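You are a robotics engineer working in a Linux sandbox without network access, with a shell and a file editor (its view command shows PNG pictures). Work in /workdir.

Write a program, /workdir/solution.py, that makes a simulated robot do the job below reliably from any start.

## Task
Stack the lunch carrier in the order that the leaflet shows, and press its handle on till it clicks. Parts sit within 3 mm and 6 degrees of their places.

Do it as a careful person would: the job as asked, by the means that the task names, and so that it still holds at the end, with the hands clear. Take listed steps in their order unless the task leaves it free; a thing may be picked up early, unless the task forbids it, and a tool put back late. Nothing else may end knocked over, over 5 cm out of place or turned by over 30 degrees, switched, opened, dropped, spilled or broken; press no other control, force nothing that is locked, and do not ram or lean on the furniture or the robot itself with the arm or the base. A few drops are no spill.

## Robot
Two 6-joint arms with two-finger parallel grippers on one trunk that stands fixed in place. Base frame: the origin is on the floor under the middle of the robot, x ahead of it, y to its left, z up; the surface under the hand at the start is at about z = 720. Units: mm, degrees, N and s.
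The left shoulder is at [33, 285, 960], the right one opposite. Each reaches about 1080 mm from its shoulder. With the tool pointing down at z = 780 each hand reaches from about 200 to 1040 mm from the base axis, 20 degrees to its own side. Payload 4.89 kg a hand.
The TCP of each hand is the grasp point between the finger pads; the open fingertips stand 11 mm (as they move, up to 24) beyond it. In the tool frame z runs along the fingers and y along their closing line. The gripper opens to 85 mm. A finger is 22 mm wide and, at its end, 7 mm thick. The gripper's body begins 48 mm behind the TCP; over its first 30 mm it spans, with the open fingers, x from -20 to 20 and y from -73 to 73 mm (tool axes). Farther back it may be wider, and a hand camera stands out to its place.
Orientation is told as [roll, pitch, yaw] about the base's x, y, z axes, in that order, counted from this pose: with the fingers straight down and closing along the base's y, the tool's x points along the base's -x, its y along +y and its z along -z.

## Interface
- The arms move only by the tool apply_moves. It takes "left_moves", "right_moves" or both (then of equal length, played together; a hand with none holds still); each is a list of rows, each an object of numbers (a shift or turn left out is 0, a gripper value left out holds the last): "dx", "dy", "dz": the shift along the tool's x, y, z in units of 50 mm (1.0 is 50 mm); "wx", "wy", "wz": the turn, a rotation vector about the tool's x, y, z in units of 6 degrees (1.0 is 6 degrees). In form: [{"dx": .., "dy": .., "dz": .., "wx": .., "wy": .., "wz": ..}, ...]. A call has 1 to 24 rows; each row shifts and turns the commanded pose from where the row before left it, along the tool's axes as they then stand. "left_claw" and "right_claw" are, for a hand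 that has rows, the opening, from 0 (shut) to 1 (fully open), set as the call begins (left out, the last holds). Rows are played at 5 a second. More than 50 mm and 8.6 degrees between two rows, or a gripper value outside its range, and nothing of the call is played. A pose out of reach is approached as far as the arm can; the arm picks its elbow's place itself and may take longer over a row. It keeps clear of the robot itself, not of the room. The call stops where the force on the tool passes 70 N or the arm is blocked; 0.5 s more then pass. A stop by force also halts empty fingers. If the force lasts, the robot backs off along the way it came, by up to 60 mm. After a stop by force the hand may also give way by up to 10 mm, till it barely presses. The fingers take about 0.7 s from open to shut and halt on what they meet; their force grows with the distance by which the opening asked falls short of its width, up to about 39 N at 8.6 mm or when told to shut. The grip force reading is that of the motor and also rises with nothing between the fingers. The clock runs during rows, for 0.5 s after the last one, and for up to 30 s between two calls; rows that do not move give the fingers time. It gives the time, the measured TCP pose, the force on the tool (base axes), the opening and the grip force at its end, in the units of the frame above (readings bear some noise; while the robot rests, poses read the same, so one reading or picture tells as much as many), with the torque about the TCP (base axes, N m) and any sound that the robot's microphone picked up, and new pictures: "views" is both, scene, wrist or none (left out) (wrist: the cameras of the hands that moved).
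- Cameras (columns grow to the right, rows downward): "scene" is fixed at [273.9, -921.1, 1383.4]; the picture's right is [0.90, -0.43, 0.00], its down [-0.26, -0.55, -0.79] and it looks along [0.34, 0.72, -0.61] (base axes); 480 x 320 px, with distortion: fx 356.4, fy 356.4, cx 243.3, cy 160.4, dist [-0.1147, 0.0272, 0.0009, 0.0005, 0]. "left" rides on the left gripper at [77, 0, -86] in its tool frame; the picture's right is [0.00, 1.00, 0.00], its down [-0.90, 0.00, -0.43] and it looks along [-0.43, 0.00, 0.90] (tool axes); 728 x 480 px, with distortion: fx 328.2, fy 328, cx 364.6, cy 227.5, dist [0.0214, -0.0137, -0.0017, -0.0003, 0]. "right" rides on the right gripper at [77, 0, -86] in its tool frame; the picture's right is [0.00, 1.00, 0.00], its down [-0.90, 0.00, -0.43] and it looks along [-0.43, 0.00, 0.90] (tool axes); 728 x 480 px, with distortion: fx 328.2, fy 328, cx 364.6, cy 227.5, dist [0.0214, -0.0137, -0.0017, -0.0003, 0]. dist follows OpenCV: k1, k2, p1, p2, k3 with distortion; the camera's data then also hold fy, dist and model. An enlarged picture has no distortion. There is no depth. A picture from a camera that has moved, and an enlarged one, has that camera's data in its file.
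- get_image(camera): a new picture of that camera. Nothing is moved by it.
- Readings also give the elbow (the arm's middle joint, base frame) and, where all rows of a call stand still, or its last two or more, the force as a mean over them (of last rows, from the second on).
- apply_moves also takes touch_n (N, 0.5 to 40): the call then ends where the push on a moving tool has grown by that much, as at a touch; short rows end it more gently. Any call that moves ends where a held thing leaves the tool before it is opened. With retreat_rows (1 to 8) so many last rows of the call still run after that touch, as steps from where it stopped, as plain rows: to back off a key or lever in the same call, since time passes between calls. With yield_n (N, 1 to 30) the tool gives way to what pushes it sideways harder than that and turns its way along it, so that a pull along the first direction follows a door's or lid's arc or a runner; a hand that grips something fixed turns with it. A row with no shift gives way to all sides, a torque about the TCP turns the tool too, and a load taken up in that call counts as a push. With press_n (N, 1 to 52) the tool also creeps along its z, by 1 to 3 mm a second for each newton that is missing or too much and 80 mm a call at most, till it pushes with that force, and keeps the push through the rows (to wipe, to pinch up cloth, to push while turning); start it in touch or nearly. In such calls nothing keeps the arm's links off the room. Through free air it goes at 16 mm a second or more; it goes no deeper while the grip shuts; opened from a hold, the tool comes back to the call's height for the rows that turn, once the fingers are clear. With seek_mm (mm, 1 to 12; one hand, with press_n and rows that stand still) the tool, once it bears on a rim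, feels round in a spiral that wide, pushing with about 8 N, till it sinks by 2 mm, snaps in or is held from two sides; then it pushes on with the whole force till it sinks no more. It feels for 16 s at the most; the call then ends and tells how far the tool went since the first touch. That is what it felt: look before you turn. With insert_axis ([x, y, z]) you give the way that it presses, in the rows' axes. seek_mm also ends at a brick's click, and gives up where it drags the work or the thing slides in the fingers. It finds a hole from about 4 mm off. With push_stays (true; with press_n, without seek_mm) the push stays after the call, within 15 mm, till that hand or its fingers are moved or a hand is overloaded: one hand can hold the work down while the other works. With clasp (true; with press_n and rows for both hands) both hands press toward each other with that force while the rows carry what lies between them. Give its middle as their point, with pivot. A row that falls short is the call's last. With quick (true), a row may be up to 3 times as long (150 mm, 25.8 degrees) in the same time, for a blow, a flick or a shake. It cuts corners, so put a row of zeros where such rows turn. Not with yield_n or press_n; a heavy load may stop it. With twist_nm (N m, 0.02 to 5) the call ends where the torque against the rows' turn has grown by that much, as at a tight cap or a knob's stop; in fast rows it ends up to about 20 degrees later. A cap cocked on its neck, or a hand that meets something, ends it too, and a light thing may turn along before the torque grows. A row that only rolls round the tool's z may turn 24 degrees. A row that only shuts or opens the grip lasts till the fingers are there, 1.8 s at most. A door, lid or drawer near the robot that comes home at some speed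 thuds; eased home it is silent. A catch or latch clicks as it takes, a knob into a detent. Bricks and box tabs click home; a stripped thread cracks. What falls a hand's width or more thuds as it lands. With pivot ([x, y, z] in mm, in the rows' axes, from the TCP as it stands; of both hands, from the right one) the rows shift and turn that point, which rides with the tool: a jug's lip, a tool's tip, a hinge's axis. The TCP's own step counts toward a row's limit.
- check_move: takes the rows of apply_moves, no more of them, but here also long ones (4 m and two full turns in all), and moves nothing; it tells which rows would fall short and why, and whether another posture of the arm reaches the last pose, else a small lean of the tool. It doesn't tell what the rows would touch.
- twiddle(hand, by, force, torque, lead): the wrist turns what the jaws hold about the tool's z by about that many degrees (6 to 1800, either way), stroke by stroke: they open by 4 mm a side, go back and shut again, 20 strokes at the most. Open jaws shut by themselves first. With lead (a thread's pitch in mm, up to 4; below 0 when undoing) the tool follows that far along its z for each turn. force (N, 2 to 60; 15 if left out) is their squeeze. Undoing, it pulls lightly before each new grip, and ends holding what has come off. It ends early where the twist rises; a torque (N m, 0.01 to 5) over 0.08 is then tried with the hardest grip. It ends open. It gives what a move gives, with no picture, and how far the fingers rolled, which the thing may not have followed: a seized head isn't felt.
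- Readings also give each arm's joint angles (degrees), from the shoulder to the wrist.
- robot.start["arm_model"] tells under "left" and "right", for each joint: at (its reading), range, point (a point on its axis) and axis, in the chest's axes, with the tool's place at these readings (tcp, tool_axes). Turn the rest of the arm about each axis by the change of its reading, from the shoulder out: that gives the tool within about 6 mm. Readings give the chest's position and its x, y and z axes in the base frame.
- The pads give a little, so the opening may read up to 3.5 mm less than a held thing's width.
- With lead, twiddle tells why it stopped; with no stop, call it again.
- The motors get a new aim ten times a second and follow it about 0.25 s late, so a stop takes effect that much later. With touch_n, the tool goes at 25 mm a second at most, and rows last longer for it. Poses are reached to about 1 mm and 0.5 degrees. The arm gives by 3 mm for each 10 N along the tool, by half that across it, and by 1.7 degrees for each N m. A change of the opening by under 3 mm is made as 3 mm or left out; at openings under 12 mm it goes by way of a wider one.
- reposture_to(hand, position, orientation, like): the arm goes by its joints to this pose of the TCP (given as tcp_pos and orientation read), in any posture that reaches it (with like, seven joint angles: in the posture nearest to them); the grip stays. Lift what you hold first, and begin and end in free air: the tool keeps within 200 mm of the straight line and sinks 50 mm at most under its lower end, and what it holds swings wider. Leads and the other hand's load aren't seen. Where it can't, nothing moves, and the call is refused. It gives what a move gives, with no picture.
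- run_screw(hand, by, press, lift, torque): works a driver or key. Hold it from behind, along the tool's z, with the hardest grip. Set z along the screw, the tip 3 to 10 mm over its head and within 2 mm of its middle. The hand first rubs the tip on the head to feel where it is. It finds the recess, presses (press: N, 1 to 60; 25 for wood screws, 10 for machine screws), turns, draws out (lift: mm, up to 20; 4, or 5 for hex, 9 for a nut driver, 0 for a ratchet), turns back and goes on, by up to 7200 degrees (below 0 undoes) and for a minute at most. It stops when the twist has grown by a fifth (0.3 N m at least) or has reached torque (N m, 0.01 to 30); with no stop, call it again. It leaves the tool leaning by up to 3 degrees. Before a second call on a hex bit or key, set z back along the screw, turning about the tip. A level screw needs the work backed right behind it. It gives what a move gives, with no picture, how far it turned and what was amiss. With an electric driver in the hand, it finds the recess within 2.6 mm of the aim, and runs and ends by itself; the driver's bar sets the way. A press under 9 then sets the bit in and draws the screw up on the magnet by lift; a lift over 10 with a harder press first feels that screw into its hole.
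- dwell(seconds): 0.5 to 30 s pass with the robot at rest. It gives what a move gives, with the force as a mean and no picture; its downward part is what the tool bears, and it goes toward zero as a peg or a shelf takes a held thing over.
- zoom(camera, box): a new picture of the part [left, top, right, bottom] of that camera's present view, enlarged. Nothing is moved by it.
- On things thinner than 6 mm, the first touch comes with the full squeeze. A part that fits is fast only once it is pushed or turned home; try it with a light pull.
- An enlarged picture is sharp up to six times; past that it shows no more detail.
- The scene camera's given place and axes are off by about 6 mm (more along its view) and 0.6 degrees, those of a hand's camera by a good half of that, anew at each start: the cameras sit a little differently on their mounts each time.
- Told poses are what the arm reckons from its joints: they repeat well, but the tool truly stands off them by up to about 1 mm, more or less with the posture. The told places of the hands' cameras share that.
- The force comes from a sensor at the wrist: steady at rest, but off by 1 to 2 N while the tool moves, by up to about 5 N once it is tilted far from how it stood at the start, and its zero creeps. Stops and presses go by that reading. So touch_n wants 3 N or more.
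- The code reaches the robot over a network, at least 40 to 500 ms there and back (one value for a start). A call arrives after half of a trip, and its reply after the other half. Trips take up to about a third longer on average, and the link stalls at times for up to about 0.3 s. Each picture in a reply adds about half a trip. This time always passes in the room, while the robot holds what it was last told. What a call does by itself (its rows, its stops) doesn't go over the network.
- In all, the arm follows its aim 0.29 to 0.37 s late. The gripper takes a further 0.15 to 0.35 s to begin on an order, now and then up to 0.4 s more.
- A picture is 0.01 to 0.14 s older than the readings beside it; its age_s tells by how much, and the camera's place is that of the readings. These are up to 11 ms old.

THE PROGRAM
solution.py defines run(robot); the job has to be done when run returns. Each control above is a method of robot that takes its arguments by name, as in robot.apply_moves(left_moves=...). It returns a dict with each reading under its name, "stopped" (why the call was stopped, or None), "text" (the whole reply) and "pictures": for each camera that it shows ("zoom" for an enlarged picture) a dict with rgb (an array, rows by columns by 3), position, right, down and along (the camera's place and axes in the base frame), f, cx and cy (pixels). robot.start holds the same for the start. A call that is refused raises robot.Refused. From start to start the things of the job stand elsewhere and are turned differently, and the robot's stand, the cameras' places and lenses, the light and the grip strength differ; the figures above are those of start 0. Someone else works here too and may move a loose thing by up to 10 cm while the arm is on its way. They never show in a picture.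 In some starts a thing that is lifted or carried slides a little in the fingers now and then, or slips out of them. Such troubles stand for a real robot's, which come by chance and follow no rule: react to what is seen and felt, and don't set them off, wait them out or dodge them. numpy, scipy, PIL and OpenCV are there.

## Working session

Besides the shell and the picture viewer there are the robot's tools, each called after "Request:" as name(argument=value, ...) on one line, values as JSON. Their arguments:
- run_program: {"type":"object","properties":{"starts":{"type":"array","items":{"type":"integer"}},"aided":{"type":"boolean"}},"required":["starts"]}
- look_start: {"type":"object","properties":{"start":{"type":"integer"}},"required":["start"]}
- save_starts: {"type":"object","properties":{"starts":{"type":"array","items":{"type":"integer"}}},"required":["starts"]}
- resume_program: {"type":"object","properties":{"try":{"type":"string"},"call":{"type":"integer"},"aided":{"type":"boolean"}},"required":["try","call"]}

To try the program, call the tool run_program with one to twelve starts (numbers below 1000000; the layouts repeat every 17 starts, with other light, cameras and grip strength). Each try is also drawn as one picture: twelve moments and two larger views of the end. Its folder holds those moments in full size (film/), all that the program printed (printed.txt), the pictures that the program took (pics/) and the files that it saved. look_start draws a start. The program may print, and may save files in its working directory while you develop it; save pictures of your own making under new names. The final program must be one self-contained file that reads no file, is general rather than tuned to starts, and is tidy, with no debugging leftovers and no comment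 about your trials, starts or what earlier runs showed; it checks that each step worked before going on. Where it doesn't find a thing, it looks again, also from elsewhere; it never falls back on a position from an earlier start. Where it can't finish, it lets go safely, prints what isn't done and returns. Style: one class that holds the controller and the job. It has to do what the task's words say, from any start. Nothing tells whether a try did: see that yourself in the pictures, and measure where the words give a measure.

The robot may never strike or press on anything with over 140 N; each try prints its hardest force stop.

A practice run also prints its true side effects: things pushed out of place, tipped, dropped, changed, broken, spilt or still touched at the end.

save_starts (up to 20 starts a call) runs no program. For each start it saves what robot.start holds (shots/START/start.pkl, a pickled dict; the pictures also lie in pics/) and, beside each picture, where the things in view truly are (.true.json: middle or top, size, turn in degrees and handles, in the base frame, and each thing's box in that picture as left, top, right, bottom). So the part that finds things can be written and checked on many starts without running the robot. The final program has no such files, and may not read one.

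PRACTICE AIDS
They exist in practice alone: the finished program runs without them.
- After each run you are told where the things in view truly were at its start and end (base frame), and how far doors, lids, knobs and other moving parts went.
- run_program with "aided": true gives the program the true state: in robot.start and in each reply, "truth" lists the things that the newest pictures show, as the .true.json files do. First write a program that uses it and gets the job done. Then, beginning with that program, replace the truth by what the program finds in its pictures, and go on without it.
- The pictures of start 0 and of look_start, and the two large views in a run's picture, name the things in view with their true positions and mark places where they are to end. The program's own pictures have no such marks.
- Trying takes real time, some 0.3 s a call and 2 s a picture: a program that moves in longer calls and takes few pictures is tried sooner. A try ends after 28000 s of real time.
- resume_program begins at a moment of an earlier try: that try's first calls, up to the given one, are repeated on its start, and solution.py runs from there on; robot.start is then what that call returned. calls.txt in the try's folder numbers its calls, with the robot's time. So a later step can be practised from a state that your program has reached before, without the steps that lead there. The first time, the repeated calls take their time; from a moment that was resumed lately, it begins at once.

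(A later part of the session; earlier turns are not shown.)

Request:
run_program(starts=[14,9,17,18,19,20,21,22,23,24], aided=true)

```text
start 14: the program ran to its end; ended at 550 s after 260 calls; force stops 0; side effects: none; picture: runs/013_start14/film.png
truly, at the start (base frame, mm): lunch carrier frame middle [587.0, -254.0, 819.0], turned 91.0 degrees; red lunch tin middle [760.0, -331.0, 747.0], turned 140.0 degrees; blue lunch tin middle [712.0, 222.0, 747.0], turned -34.0 degrees; yellow lunch tin middle [690.0, -602.0, 747.0], turned -133.0 degrees; lunch carrier lid middle [564.0, 32.0, 736.0], turned 15.0 degrees; lunch carrier handle middle [783.0, -87.0, 732.0], turned -82.0 degrees; leaflet middle [992.0, -217.0, 853.0], turned -92.0 degrees
truly, at the end (base frame, mm): lunch carrier frame middle [593.0, -254.0, 819.0], turned 91.0 degrees; red lunch tin middle [594.0, -253.0, 751.0], turned 91.0 degrees; blue lunch tin middle [593.0, -253.0, 800.0], turned -89.0 degrees; yellow lunch tin middle [593.0, -255.0, 849.0], turned -89.0 degrees; lunch carrier lid middle [592.0, -255.0, 887.0], turned -14.0 degrees; lunch carrier handle middle [593.0, -254.0, 929.0], turned -89.0 degrees
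Trouble: the handle slipped out of the right hand.
Trouble: the handle slipped out of the right hand.
Done: red, blue, yellow, lid, handle are stacked, and the handle holds.

start 9: the program ran to its end; ended at 724 s after 300 calls; force stops 0; side effects: none; picture: runs/013_start9/film.png
truly, at the start (base frame, mm): lunch carrier frame middle [754.0, -143.0, 819.0], turned -91.0 degrees; red lunch tin middle [546.0, -387.0, 747.0], turned -64.0 degrees; blue lunch tin middle [807.0, 136.0, 747.0], turned -107.0 degrees; yellow lunch tin middle [838.0, -466.0, 747.0], turned 61.0 degrees; lunch carrier lid middle [545.0, 13.0, 736.0], turned 103.0 degrees; lunch carrier handle middle [877.0, -13.0, 732.0], turned -3.0 degrees
truly, at the end (base frame, mm): lunch carrier frame middle [760.0, -149.0, 819.0], turned -90.0 degrees; red lunch tin middle [760.0, -150.0, 751.0], turned -90.0 degrees; blue lunch tin middle [761.0, -150.0, 800.0], turned -90.0 degrees; yellow lunch tin middle [761.0, -149.0, 849.0], turned 90.0 degrees; lunch carrier lid middle [761.0, -150.0, 888.0], turned 77.0 degrees; lunch carrier handle middle [760.0, -149.0, 929.0], turned 90.0 degrees
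Trouble: the handle slipped out of the left hand.
Trouble: the handle slipped out of the left hand.
Trouble: the handle slipped out of the left hand.
Trouble: the handle slipped out of the right hand.
Trouble: the handle slipped out of the right hand.
Done: red, blue, yellow, lid, handle are stacked, and the handle holds.

start 17: the program ran to its end; ended at 471 s after 185 calls; force stops 0; side effects: none; picture: runs/013_start17/film.png
truly, at the start (base frame, mm): lunch carrier frame middle [791.0, -211.0, 819.0], turned -150.0 degrees; red lunch tin middle [586.0, -283.0, 747.0], turned -121.0 degrees; blue lunch tin middle [805.0, 66.0, 747.0], turned 28.0 degrees; yellow lunch tin middle [695.0, -519.0, 747.0], turned 49.0 degrees; lunch carrier lid middle [591.0, -17.0, 736.0], turned 177.0 degrees; lunch carrier handle middle [814.0, -73.0, 745.0], turned -16.0 degrees
truly, at the end (base frame, mm): lunch carrier frame middle [792.0, -213.0, 819.0], turned -150.0 degrees; red lunch tin middle [792.0, -214.0, 751.0], turned -150.0 degrees; blue lunch tin middle [792.0, -214.0, 800.0], turned 30.0 degrees; yellow lunch tin middle [792.0, -214.0, 849.0], turned 30.0 degrees; lunch carrier lid middle [793.0, -213.0, 887.0], turned 147.0 degrees; lunch carrier handle middle [792.0, -213.0, 929.0], turned 30.0 degrees
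Done: red, blue, yellow, lid, handle are stacked, and the handle holds.

start 18: the program ran to its end; ended at 491 s after 205 calls; force stops 0; side effects: none; picture: runs/013_start18/film.png
truly, at the start (base frame, mm): lunch carrier frame middle [756.0, -235.0, 819.0], turned 163.0 degrees; red lunch tin middle [636.0, -453.0, 747.0], turned -159.0 degrees; blue lunch tin middle [557.0, 64.0, 747.0], turned 125.0 degrees; yellow lunch tin middle [909.0, -499.0, 747.0], turned -86.0 degrees; lunch carrier lid middle [764.0, -15.0, 736.0], turned 48.0 degrees; lunch carrier handle middle [604.0, -242.0, 732.0], turned -88.0 degrees
truly, at the end (base frame, mm): lunch carrier frame middle [755.0, -233.0, 819.0], turned 164.0 degrees; red lunch tin middle [755.0, -233.0, 751.0], turned 164.0 degrees; blue lunch tin middle [754.0, -234.0, 800.0], turned 164.0 degrees; yellow lunch tin middle [754.0, -234.0, 849.0], turned -16.0 degrees; lunch carrier lid middle [754.0, -234.0, 887.0], turned 31.0 degrees; lunch carrier handle middle [755.0, -233.0, 929.0], turned -16.0 degrees
Done: red, blue, yellow, lid, handle are stacked, and the handle holds.

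start 19: the program ran to its end; ended at 522 s after 245 calls; force stops 0; side effects: none; picture: runs/013_start19/film.png
truly, at the start (base frame, mm): lunch carrier frame middle [749.0, -312.0, 819.0], turned 6.0 degrees; red lunch tin middle [564.0, -351.0, 747.0], turned -168.0 degrees; blue lunch tin middle [819.0, 130.0, 747.0], turned 6.0 degrees; yellow lunch tin middle [692.0, -556.0, 747.0], turned -159.0 degrees; lunch carrier lid middle [566.0, 125.0, 736.0], turned 128.0 degrees; lunch carrier handle middle [609.0, -111.0, 732.0], turned 141.0 degrees; leaflet middle [964.0, -200.0, 853.0], turned -90.0 degrees
truly, at the end (base frame, mm): lunch carrier frame middle [750.0, -313.0, 819.0], turned 4.0 degrees; red lunch tin middle [750.0, -314.0, 751.0], turned -176.0 degrees; blue lunch tin middle [750.0, -314.0, 800.0], turned 4.0 degrees; yellow lunch tin middle [749.0, -314.0, 849.0], turned -176.0 degrees; lunch carrier lid middle [750.0, -315.0, 887.0], turned 102.0 degrees; lunch carrier handle middle [750.0, -313.0, 929.0], turned -176.0 degrees
Trouble: the handle slipped out of the right hand.
Done: red, blue, yellow, lid, handle are stacked, and the handle holds.

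start 20: the program ran to its end; ended at 568 s after 248 calls; force stops 0; side effects: none; picture: runs/013_start20/film.png
truly, at the start (base frame, mm): lunch carrier frame middle [764.0, -162.0, 819.0], turned -115.0 degrees; red lunch tin middle [526.0, -405.0, 747.0], turned 113.0 degrees; blue lunch tin middle [743.0, 266.0, 747.0], turned -177.0 degrees; yellow lunch tin middle [744.0, -542.0, 747.0], turned 108.0 degrees; lunch carrier lid middle [528.0, -69.0, 736.0], turned -97.0 degrees; lunch carrier handle middle [709.0, 5.0, 732.0], turned 157.0 degrees
truly, at the end (base frame, mm): lunch carrier frame middle [766.0, -168.0, 819.0], turned -115.0 degrees; red lunch tin middle [766.0, -169.0, 751.0], turned -115.0 degrees; blue lunch tin middle [766.0, -169.0, 800.0], turned -115.0 degrees; yellow lunch tin middle [766.0, -169.0, 849.0], turned -115.0 degrees; lunch carrier lid middle [767.0, -169.0, 888.0], turned -122.0 degrees; lunch carrier handle middle [766.0, -168.0, 929.0], turned 64.0 degrees
Trouble: the blue is no longer where it was.
Done: red, blue, yellow, lid, handle are stacked, and the handle holds.

start 21: the program ran to its end; ended at 660 s after 304 calls; force stops 0; side effects: none; picture: runs/013_start21/film.png
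truly, at the start (base frame, mm): lunch carrier frame middle [657.0, -144.0, 819.0], turned -166.0 degrees; red lunch tin middle [737.0, -392.0, 747.0], turned 2.0 degrees; blue lunch tin middle [910.0, 144.0, 747.0], turned -78.0 degrees; yellow lunch tin middle [844.0, -210.0, 747.0], turned -73.0 degrees; lunch carrier lid middle [602.0, 64.0, 736.0], turned 134.0 degrees; lunch carrier handle middle [849.0, -64.0, 745.0], turned -23.0 degrees
truly, at the end (base frame, mm): lunch carrier frame middle [658.0, -145.0, 819.0], turned -166.0 degrees; red lunch tin middle [658.0, -145.0, 751.0], turned 13.0 degrees; blue lunch tin middle [658.0, -145.0, 800.0], turned 14.0 degrees; yellow lunch tin middle [658.0, -145.0, 849.0], turned -167.0 degrees; lunch carrier lid middle [658.0, -146.0, 887.0], turned 109.0 degrees; lunch carrier handle middle [658.0, -145.0, 929.0], turned -166.0 degrees
Trouble: the blue is no longer where it was.
Trouble: the blue slipped out of the left hand.
Trouble: the yellow slipped out of the right hand.
Trouble: the lid slipped out of the right hand.
Trouble: the handle slipped out of the right hand.
Done: red, blue, yellow, lid, handle are stacked, and the handle holds.

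start 22: the program ran to its end; ended at 207 s after 80 calls; force stops 0; side effects: none; picture: runs/013_start22/film.png
truly, at the start (base frame, mm): lunch carrier frame middle [809.0, -201.0, 819.0], turned 88.0 degrees; red lunch tin middle [623.0, -291.0, 747.0], turned 118.0 degrees; blue lunch tin middle [903.0, 203.0, 747.0], turned 42.0 degrees; yellow lunch tin middle [840.0, -448.0, 747.0], turned -158.0 degrees; lunch carrier lid middle [645.0, -109.0, 736.0], turned -104.0 degrees; lunch carrier handle middle [759.0, 54.0, 732.0], turned 178.0 degrees
truly, at the end (base frame, mm): lunch carrier frame middle [809.0, -201.0, 819.0], turned 88.0 degrees; red lunch tin middle [623.0, -291.0, 747.0], turned 118.0 degrees; blue lunch tin middle [903.0, 203.0, 747.0], turned 42.0 degrees; yellow lunch tin middle [840.0, -448.0, 747.0], turned -158.0 degrees; lunch carrier lid middle [645.0, -109.0, 736.0], turned -104.0 degrees; lunch carrier handle middle [759.0, 54.0, 732.0], turned 178.0 degrees
Not done, as not found: lid, leaflet, frame, handle. Still to fit: red, yellow, blue, lid, handle.

start 23: the program ran to its end; ended at 861 s after 384 calls; force stops 0; side effects: none; picture: runs/013_start23/film.png
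truly, at the start (base frame, mm): lunch carrier frame middle [782.0, -256.0, 819.0], turned 106.0 degrees; red lunch tin middle [601.0, -235.0, 747.0], turned -118.0 degrees; blue lunch tin middle [766.0, 277.0, 747.0], turned 62.0 degrees; yellow lunch tin middle [972.0, -482.0, 747.0], turned -136.0 degrees; lunch carrier lid middle [714.0, -9.0, 736.0], turned 127.0 degrees; lunch carrier handle middle [866.0, -17.0, 732.0], turned 99.0 degrees
truly, at the end (base frame, mm): lunch carrier frame middle [784.0, -256.0, 819.0], turned 106.0 degrees; red lunch tin middle [784.0, -257.0, 751.0], turned -75.0 degrees; blue lunch tin middle [783.0, -255.0, 800.0], turned -74.0 degrees; yellow lunch tin middle [784.0, -257.0, 849.0], turned -75.0 degrees; lunch carrier lid middle [784.0, -256.0, 888.0], turned 117.0 degrees; lunch carrier handle middle [784.0, -256.0, 929.0], turned 106.0 degrees
Trouble: the red is no longer where it was.
Trouble: the red slipped out of the right hand.
Trouble: the blue slipped out of the right hand.
Trouble: the blue slipped out of the right hand.
Trouble: the blue slipped out of the right hand.
Trouble: the lid slipped out of the right hand.
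Trouble: the lid slipped out of the right hand.
Trouble: the handle slipped out of the right hand.
Trouble: the handle slipped out of the right hand.
Trouble: the handle slipped out of the left hand.
Done: red, blue, yellow, lid, handle are stacked, and the handle holds.

start 24: the program ran to its end; ended at 572 s after 250 calls; force stops 0; side effects: none; picture: runs/013_start24/film.png
truly, at the start (base frame, mm): lunch carrier frame middle [744.0, -113.0, 819.0], turned -161.0 degrees; red lunch tin middle [543.0, -349.0, 747.0], turned 172.0 degrees; blue lunch tin middle [914.0, 231.0, 747.0], turned -70.0 degrees; yellow lunch tin middle [759.0, -466.0, 747.0], turned -125.0 degrees; lunch carrier lid middle [584.0, 93.0, 736.0], turned -105.0 degrees; lunch carrier handle middle [804.0, -253.0, 732.0], turned -11.0 degrees
truly, at the end (base frame, mm): lunch carrier frame middle [745.0, -113.0, 819.0], turned -162.0 degrees; red lunch tin middle [746.0, -113.0, 751.0], turned -162.0 degrees; blue lunch tin middle [746.0, -113.0, 800.0], turned -162.0 degrees; yellow lunch tin middle [745.0, -113.0, 849.0], turned -162.0 degrees; lunch carrier lid middle [745.0, -113.0, 887.0], turned -117.0 degrees; lunch carrier handle middle [745.0, -113.0, 929.0], turned -162.0 degrees
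Trouble: the blue is no longer where it was.
Trouble: the right hand has no free way to [ 474. -100.  803.].
Done: red, blue, yellow, lid, handle are stacked, and the handle holds.
```

```bash
cd /workdir && ls src dev runs | head -100 && wc -l src/*.py
```

```text
dev:
base.py
build.sh
cal.py
cal2.py
cal3.py
dbg.py
e1.py
e2.py
e3.py
ed.py
f1.py
lf.py
lg.sh
lib.py
ln.sh
m.png
m2.png
mont.py
prof.py
q1.py
q2.py
q3.py
q4.py
q5.py
q6.py
q7.py
scenes0.png
scenes1.png
shapes.py
stats.py
t1.py
t2.py
truths.py
vis.py
x1.py

runs:
002_start0
003_start0
004_start1
005_start1
005_start10
006_start1
006_start10
007_start1
008_start1
009_start0
009_start1
010_start1
010_start2
010_start3
010_start4
011_start3
011_start5
011_start6
011_start7
012_start10
012_start11
012_start12
012_start13
012_start14
012_start15
012_start16
012_start8
012_start9
013_start14
013_start17
013_start18
013_start19
013_start20
013_start21
013_start22
013_start23
013_start24
013_start9

src:
a_head.py
b_geo.py
c_parts.py
d_pic.py
e_find.py
f_arm.py
g_job.py
h_work.py
   15 src/a_head.py
  157 src/b_geo.py
  134 src/c_parts.py
  112 src/d_pic.py
  213 src/e_find.py
   91 src/f_arm.py
  372 src/g_job.py
  428 src/h_work.py
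 1522 total
```

```bash
cd /workdir && cat src/g_job.py
```

```text
# ---------------------------------------------------------------- the job

HANDS = ("left", "right")
OTHER = {"left": "right", "right": "left"}
SIDE = {"left": 1, "right": -1}
THINGS = ("red", "yellow", "blue", "lid", "leaflet", "frame", "handle")
WORK_AREA = (np.array([300.0, -820.0]), np.array([1200.0, 480.0]))
SURVEYS = ([(500, 240, 0), (680, 370, 0), (800, 200, 0)], [(560, 420, 0), (640, 100, 50), (760, 330, -50)],
           [(450, 330, 90), (700, 150, -90), (560, 60, 0)])
SAFE_HEIGHT = 1030.0
APPROACH = 70.0
CARRY = 50.0
HOVER = STRAP_TOP + 18


class LunchCarrierJob:
    """Finds the parts, reads the leaflet, stacks the carrier and presses its handle on."""

    def __init__(self, robot):
        self.robot = robot
        self.now = robot.start
        self.arms = {hand: self.arm_model(hand) for hand in HANDS}
        self.mount = {hand: np.eye(4) for hand in HANDS}
        self.aim = {hand: self.tool(hand) for hand in HANDS}
        self.lens = {hand: make_view(robot.start["pictures"][hand]) for hand in HANDS}
        self.camera = {hand: inverse(self.tool(hand)) @ self.lens[hand].told for hand in HANDS}
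        self.load = {hand: None for hand in HANDS}
        self.shapes = dict(SHAPES)
        self.things = {}
        self.stacked = {}
        self.overviews = []
        self.fitter, self.helper = "right", "left"
        self.table_area = None
        self.heard = ""

    def arm_model(self, hand):
        model = self.now["arm_model"][hand]
        at, limits, points, axes = (np.array(model[key], float)[JOINTS] for key in ("at", "range", "point", "axis"))
        chest = pose(self.now["chest position"], np.array(self.now["chest axes"]).T)
        tool = pose(model["tcp"], Rotation.from_matrix(np.array(model["tool_axes"]).T).as_matrix())
        return Record(at=at, low=limits[:, 0], high=limits[:, 1], points=points, axes=unit(axes), chest=chest,
                      tool=tool, shoulder=carry(chest, points[0]))

    # ------------------------------------------------------------ readings and plain moves

    def tool(self, hand):
        rotation = Rotation.from_euler("xyz", self.now[f"{hand}_orientation"], degrees=True).as_matrix()
        return pose(self.now[f"{hand}_tcp_pos"], rotation @ FINGERS_DOWN)

    def opening(self, hand):
        return self.now[f"{hand}_gripper_width"]

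    def angles(self, hand):
        return np.array(self.now[f"{hand}_joint angles"], float)[JOINTS]

    def play(self, hand, path, **options):
        """Moves the tool through the poses; returns why it stopped short, or None."""
        for first in range(0, len(path), 24):
            rows = []
            for p in path[first:first + 24]:
                step = inverse(self.aim[hand]) @ p
                values = np.r_[step[:3, 3] / 50, turn_vector(step[:3, :3]) / 6]
                rows.append(dict(zip(("dx", "dy", "dz", "wx", "wy", "wz"), values.tolist())))
                self.aim[hand] = p
            try:
                self.now = self.robot.apply_moves(**{f"{hand}_moves": rows}, **options)
            except self.robot.Refused as refusal:
                self.aim[hand] = self.tool(hand)
                raise RuntimeError(f"a move of the {hand} hand was refused: {refusal}") from None
            self.heard += f" {self.now.get('heard') or ''}"
            self.follow_aim(hand)
            self.check_hold(hand)
            if self.now["stopped"]:
                return self.now["stopped"]
        return None

    def follow_aim(self, hand):
        """Keeps the aim in step with the arm, whose joints settle a little off it at random."""
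        error = difference(self.tool(hand), self.aim[hand])
        restarted = self.now["stopped"] or np.linalg.norm(error * [1, 1, 1, 2, 2, 2]) > 2.5
        self.aim[hand] = nudged(self.aim[hand], error * (1.0 if restarted else 0.25))

    def check_hold(self, hand):
        load = self.load[hand]
        if load and ("left the tool" in (self.now["stopped"] or "") or self.opening(hand) < load.grip.width[0]):
            self.load[hand] = None
            self.things[load.name] = standing(*(self.tool(hand) @ load.offset)[:2, 3])
            raise RuntimeError(f"the {load.name} slipped out of the {hand} hand")

    def line(self, hand, goal, step=25.0, **options):
        return self.play(hand, path_between(self.aim[hand], goal, step), **options)

    def settle(self, hand, goal):
        """Makes a small correction of the pose."""
        if self.play(hand, path_between(self.aim[hand], goal, 10, 3) + [goal]):
            raise RuntimeError(f"the {hand} hand met something while lining up")

    def set_fingers(self, hand, opening):
        self.play(hand, [self.aim[hand]] * 3, **{f"{hand}_claw": min(1.0, opening / 85)})

    def rise(self, hand, distance):
        """Goes straight up by the distance, or as far as the arm reaches."""
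        while distance > 10 and self.reach(hand, shifted(self.tool(hand), distance * Z)) is None:
            distance -= 10
        self.line(hand, shifted(self.aim[hand], distance * Z), 15)

    # ------------------------------------------------------------ planning

    def reach(self, hand, goal):
        return arm_angles(self.arms[hand], goal, self.arms[hand].at, unwind=True)

    def solids(self, but=()):
        """The solids of all known things that are not in a hand."""
        but = set(but) | {load.name for load in self.load.values() if load}
        return [solid for name, p in self.things.items() if name not in but
                for solid in placed(self.shapes[name].solids, p)]

    def obstacles(self, but=()):
        """The solids to keep clear of, with the space between the frame's straps counted as taken."""
        solids = self.solids(but)
        if "frame" in self.things and "frame" not in but:
            solids += placed([cylinder(STRAP_TOP / 2 * Z, TIN_WALL, STRAP_TOP / 2)], self.things["frame"])
        return solids

    def crowding(self, places):
        """By how much the table under each of the places lacks the room for a part."""
        return np.clip(140 - distances(places * [1, 1, 0] + (TABLE + 10) * Z, self.obstacles()), 0, 120)

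    def hand_solids(self, hand):
        return placed(gripper_solids(self.opening(hand)), self.tool(hand))

    def load_solids(self, hand):
        load = self.load[hand]
        return placed(SHAPES[load.name].solids, self.tool(hand) @ load.offset) if load else []

    def clearance(self, hand, tool, angles, solids, opening=None, load=None):
        """The least distance from the solids to the hand, its arm and its load."""
        spheres = hand_spheres(self.opening(hand) if opening is None else opening)
        joints = arm_links(self.arms[hand], angles)[1]
        arm = np.vstack([np.linspace(joints[2], joints[3], 5), joints[4]])
        points, radii = np.vstack([carry(tool, spheres[:, :3]), arm]), np.r_[spheres[:, 3], [62] * len(arm)]
        if load:
            body = carry(tool @ load.offset, body_points(load.name))
            points, radii = np.vstack([points, body]), np.r_[radii, [3] * len(body)]
        return (distances(points, solids) - radii).min()

    def pose_cost(self, hand, tool, but=(), opening=None, load=None, least=4.0):
        """How awkward a tool pose is; infinite if it is out of reach or too near to something."""
        angles = self.reach(hand, tool)
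        if angles is None:
            return np.inf
        clearance = self.clearance(hand, tool, angles, self.obstacles(but), opening, load)
        if clearance < least:
            return np.inf
        return 3 * max(0, 30 - clearance) + 1.5 * max(0, 55 - angles[2]) + 0.15 * abs(angles[5]) \
            + max(0, abs(angles[5]) - 140) + 0.3 * abs(angles[4] - 90)

    def raised(self, hand, tool, height):
        """The pose above a tool pose at that height, drawn in towards the shoulder if the reach needs it."""
        above = shifted(tool, max(0, height - tool[2, 3]) * Z)
        inward = unit((self.arms[hand].shoulder - tool[:3, 3]) * [1, 1, 0])
        for distance in range(0, 200, 20):
            if self.reach(hand, shifted(above, distance * inward)) is not None:
                return shifted(above, distance * inward)
        return above

    def path_cost(self, hand, path, solids, limit):
        """What speaks against a path: its length, narrow places, and carrying high or over other things."""
        angles, load, cost = self.angles(hand), self.load[hand], len(path)
        if load:
            places = np.array([(tool @ load.offset)[:3, 3] for tool in path])
            cost += (np.maximum(places[:, 2] - TABLE - 60, 0) / 40).sum() + self.crowding(places).sum() / 30
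        for tool in path:
            angles = arm_angles(self.arms[hand], tool, angles)
            if angles is None or cost > limit:
                return np.inf
            clearance = self.clearance(hand, tool, angles, solids, load=load)
            if clearance < 2:
                return np.inf
            cost += (max(0, 55 - clearance) / 22) ** 2
        return cost

    def routes(self, hand, start, goal):
        """Lists of corners from start to goal; the hand turns on the way from the second to the third."""
        yield [start, start, goal]
        for height in (880, 950, 1030, 1090):
            if height > min(start[2, 3], goal[2, 3]):
                yield [start, self.raised(hand, start, height), self.raised(hand, goal, height), goal]
        if self.load[hand] and start[2, 3] < goal[2, 3] + 30:
            way = (goal[:3, 3] - start[:3, 3]) * [1, 1, 0]
            for part, aside in product((1, 0.7, 0.35), (0, 70, -70, 140, -140)):
                low = pose(start[:3, 3] + part * way + aside * np.cross(Z, unit(way)), goal[:3, :3])
                yield [start, start, low, self.raised(hand, low, goal[2, 3]), goal]

    def travel(self, hand, goal, opening=None):
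        """Takes the hand to a pose in free air by the safest of several routes."""
        start, other = self.aim[hand], OTHER[hand]
        solids = self.obstacles() + self.hand_solids(other) + self.load_solids(other)
        solids += placed([box([20, 0, -190], [85, 50, 115])], self.tool(other))
        unexplored = "frame" not in self.things or "leaflet" not in self.things
        solids.append(box([750, -150, TABLE], [900, 900, min(265, start[2, 3] - TABLE - 30) if unexplored else 12]))
        best, least = None, np.inf
        for long_way in (False, True):
            for corners in self.routes(hand, start, goal) if best is None else ():
                legs = [(a, b, long_way and i == 1) for i, (a, b) in enumerate(zip(corners, corners[1:]))
                        if i == 1 or not np.allclose(a, b)]
                path = [p for a, b, way in legs for p in path_between(a, b, 20, 7, way)]
                cost = self.path_cost(hand, path, solids, least)
                if cost < least:
                    best, least = legs, cost
        if best is None:
            raise RuntimeError(f"the {hand} hand has no free way to {np.round(goal[:3, 3])}")
        step = 22 if self.load[hand] else 40
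        path = [p for a, b, way in best for p in path_between(a, b, step, step / 5, way) + [b]] + [goal] * 2
        claw = {} if opening is None else {f"{hand}_claw": min(1.0, opening / 85)}
        stopped = self.play(hand, path, **claw)
        if stopped or np.linalg.norm(difference(goal, self.tool(hand))[:3]) > 25:
            raise RuntimeError(f"the {hand} hand did not get through: {stopped or 'it fell short'}")

    def park(self, hand):
        goal = pose([430, 520 * SIDE[hand], 1060], FINGERS_DOWN)
        if np.linalg.norm(difference(goal, self.tool(hand))) > 20:
            self.travel(hand, goal)

    def make_way(self, hand):
        """Parks the other hand so that this one is free to work."""
        self.park(OTHER[hand])

    # ------------------------------------------------------------ looking

    def view(self, hand, picture):
        view = make_view(picture, self.mount[hand], self.hand_solids("left") + self.hand_solids("right"))
        view.hand, view.tool = hand, view.told @ inverse(self.camera[hand])
        view.of_load = Record(**vars(view))
        view.solids = view.solids + self.load_solids(hand)
        return view

    def imagined_view(self, hand, tool):
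        """The hand's camera as it would stand at a tool pose."""
        camera = tool @ self.camera[hand] @ self.mount[hand]
        return Record(**{**vars(self.lens[hand]), "camera": camera, "eye": camera[:3, 3]})

    def look(self, hand, points=None):
        """A picture from a hand's camera, enlarged about the points if any are given."""
        if points is not None:
            whole = self.imagined_view(hand, self.tool(hand))
            pixels = project(whole, points)
            low, high = np.maximum(pixels.min(0) - 18, 0), np.minimum(pixels.max(0) + 18, whole.size)
            if (high - low > 40).all() and (high - low < 0.85 * whole.size).all():
                reply = self.robot.zoom(camera=hand, box=[int(v) for v in np.r_[low, high]])
                return self.view(hand, reply["pictures"]["zoom"])
        return self.view(hand, self.robot.get_image(camera=hand)["pictures"][hand])

    def look_at(self, hand, name):
        return self.look(hand, carry(self.things[name], self.shapes[name].outline[:, :3]))

    def aimed(self, hand, target, distance, yaw=0.0, pitch=0.0, off_axis=(0, 0)):
        """The tool pose from which the camera sees the target; the yaw counts from the arm's own direction."""
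        toward = np.asarray(target) - self.arms[hand].shoulder
        rotation = turn((np.degrees(np.arctan2(toward[1], toward[0])) + yaw) * Z) @ turn(pitch * Y) @ FINGERS_DOWN
        in_tool = carry(self.camera[hand], distance * unit(np.array([*off_axis, 1.0])))
        return pose(target - rotation @ in_tool, rotation)

    def go_to_see(self, hand, target, distance, skip=0):
        """Moves to the handiest place that looks down on the target, or to one of the next best."""
        options = []
        for yaw, pitch, extra in product((0, 45, -45, 90, -90), (8, -5, -20), (0, 60)):
            tool = self.aimed(hand, target, distance + extra, yaw, pitch, (0, -0.12))
            eye = self.imagined_view(hand, tool).eye
            blocked = hidden(eye, target + ring(25, 40, 24)[:, :3], self.solids(["lid", "handle", *HUES])).mean()
            cost = self.pose_cost(hand, tool, least=30) + 0.3 * extra + 0.5 * abs(pitch - 8) + 60 * blocked
            options.append((cost, yaw, tool))
        options = sorted((o for o in options if np.isfinite(o[0])), key=lambda o: o[0])
        if not options:
            raise RuntimeError(f"the {hand} hand cannot get a view of {np.round(target)}")
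        yaws = list(dict.fromkeys(yaw for _, yaw, _ in options))
        self.travel(hand, next(tool for _, yaw, tool in options if yaw == yaws[skip % len(yaws)]))

    def survey(self, stations):
        """Pictures of the table from high above, at (x, sideways, yaw) for each hand."""
        views = []
        for hand in HANDS:
            self.make_way(hand)
            for x, y, yaw in stations:
                goal = pose([x, -170 + y * SIDE[hand], 1095], turn(yaw * Z) @ turn(8 * Y) @ FINGERS_DOWN)
                if self.reach(hand, goal) is not None:
                    self.travel(hand, goal, opening=0)
                    views.append(self.look(hand))
        return views

    def identify(self, names, views, area=WORK_AREA, freedom=ON_TABLE, level=TABLE):
        """Searches the pictures for the named things and notes where they are; returns those found."""
        found, fits = [], {}
        for name in names:
            shape = self.shapes[name]
            if id(shape) not in fits:
                unsure = [other for other in names if other not in found]
                fits[id(shape)] = search(views, shape, *area, self.solids(unsure), freedom, level)
            result = next((r for r in fits[id(shape)] if is_thing(name, r)), None)
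            if result:
                self.things[name] = result.pose
                found.append(name)
        return found

    def calibrate(self, hand, name):
        """Finds how the camera really sits on the hand by looking at one tin from several sides."""
        self.make_way(hand)
        sightings, target = [], carry(self.things[name], TIN_HEIGHT * Z)
        for yaw, pitch, off_axis, extra in ((0, 0, (0, -0.1), 0), (75, 5, (-0.4, -0.2), 0), (20, -22, (0, -0.1), 90),
                                            (-25, 14, (0.4, -0.15), 60), (-90, -5, (0, -0.25), 0)):
            tools = (self.aimed(hand, target, d + extra, yaw, pitch, off_axis) for d in range(250, 520, 10))
            lowest = SAFE_HEIGHT if "frame" not in self.things or "leaflet" not in self.things else 0
            tool = next((t for t in tools if t[2, 3] > lowest and np.isfinite(self.pose_cost(hand, t, least=60))), None)
            if tool is None:
                continue
            self.travel(hand, tool, opening=85)
            view, guess = self.look_at(hand, name), self.things[name]
            fits = [fit(view, TIN, shifted(guess, depth * view.camera[:3, 2]), (15, 15, 15, 3, 3, 5), 9.0,
                        self.solids([name])) for depth in (0, -10, 10)]
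            result = max(fits, key=lambda r: r.support)
            if result.support > 0.6:
                sightings.append(result)
        if len(sightings) < 3:
            return False
        mount, disagreement = solve_mount(sightings)
        if disagreement > 2.5:
            return False
        self.mount[hand] = mount
        return True

    def get_bearings(self):
        """Calibrates both cameras and finds all the things."""
        views, uncalibrated = self.overviews, list(HANDS)
        for stations in SURVEYS:
            views += self.survey(stations)
            wanted = [name for name in THINGS if uncalibrated or name not in self.things]
            if uncalibrated:
                self.identify(list(HUES), views, freedom=(20, 20, 8, 0.5, 0.5, 10))
            for hand in uncalibrated[::-1]:
                tins = sorted((name for name in HUES if name in self.things), key=lambda name: abs(
                    np.linalg.norm(self.things[name][:2, 3] - self.arms[hand].shoulder[:2]) - 620))
                if any(self.calibrate(hand, name) for name in tins[:2]):
                    uncalibrated.remove(hand)
            for view in views:
                view.camera = view.told @ self.mount[view.hand]
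                view.eye, view.field = view.camera[:3, 3], None
            if not uncalibrated and self.identify(wanted, views) == wanted:
                break
        else:
            missing = [name for name in THINGS if name not in self.things]
            raise RuntimeError(f"not found: {', '.join(missing)}" if missing else "the cameras are not calibrated")
        places = np.array([p[:2, 3] for name, p in self.things.items() if name != "leaflet"])
        self.table_area = places.min(0), places.max(0)
        self.fitter, self.helper = sorted(HANDS, key=lambda hand: np.linalg.norm(
            self.things["frame"][:2, 3] - self.arms[hand].shoulder[:2]))

    def read_leaflet(self):
        hand = self.fitter
        self.make_way(hand)
        for yaw, distance in ((0, 430), (25, 430), (-25, 430), (0, 520), (45, 480), (-45, 480)):
            target = carry(self.things["leaflet"] @ LEAFLET_FACE, [20, 110, 0])
            tool = self.aimed(hand, target, distance, yaw, -20, (0, -0.2))
            if not np.isfinite(self.pose_cost(hand, tool, least=40)):
                continue
            self.travel(hand, tool, opening=0)
            view, place = self.look(hand), self.things["leaflet"][:2, 3]
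            if self.identify(["leaflet"], [view], (place - 130, place + 130)):
                order = leaflet_order(view, self.things["leaflet"])
                if order:
                    return order
        raise RuntimeError("the leaflet could not be read")
```

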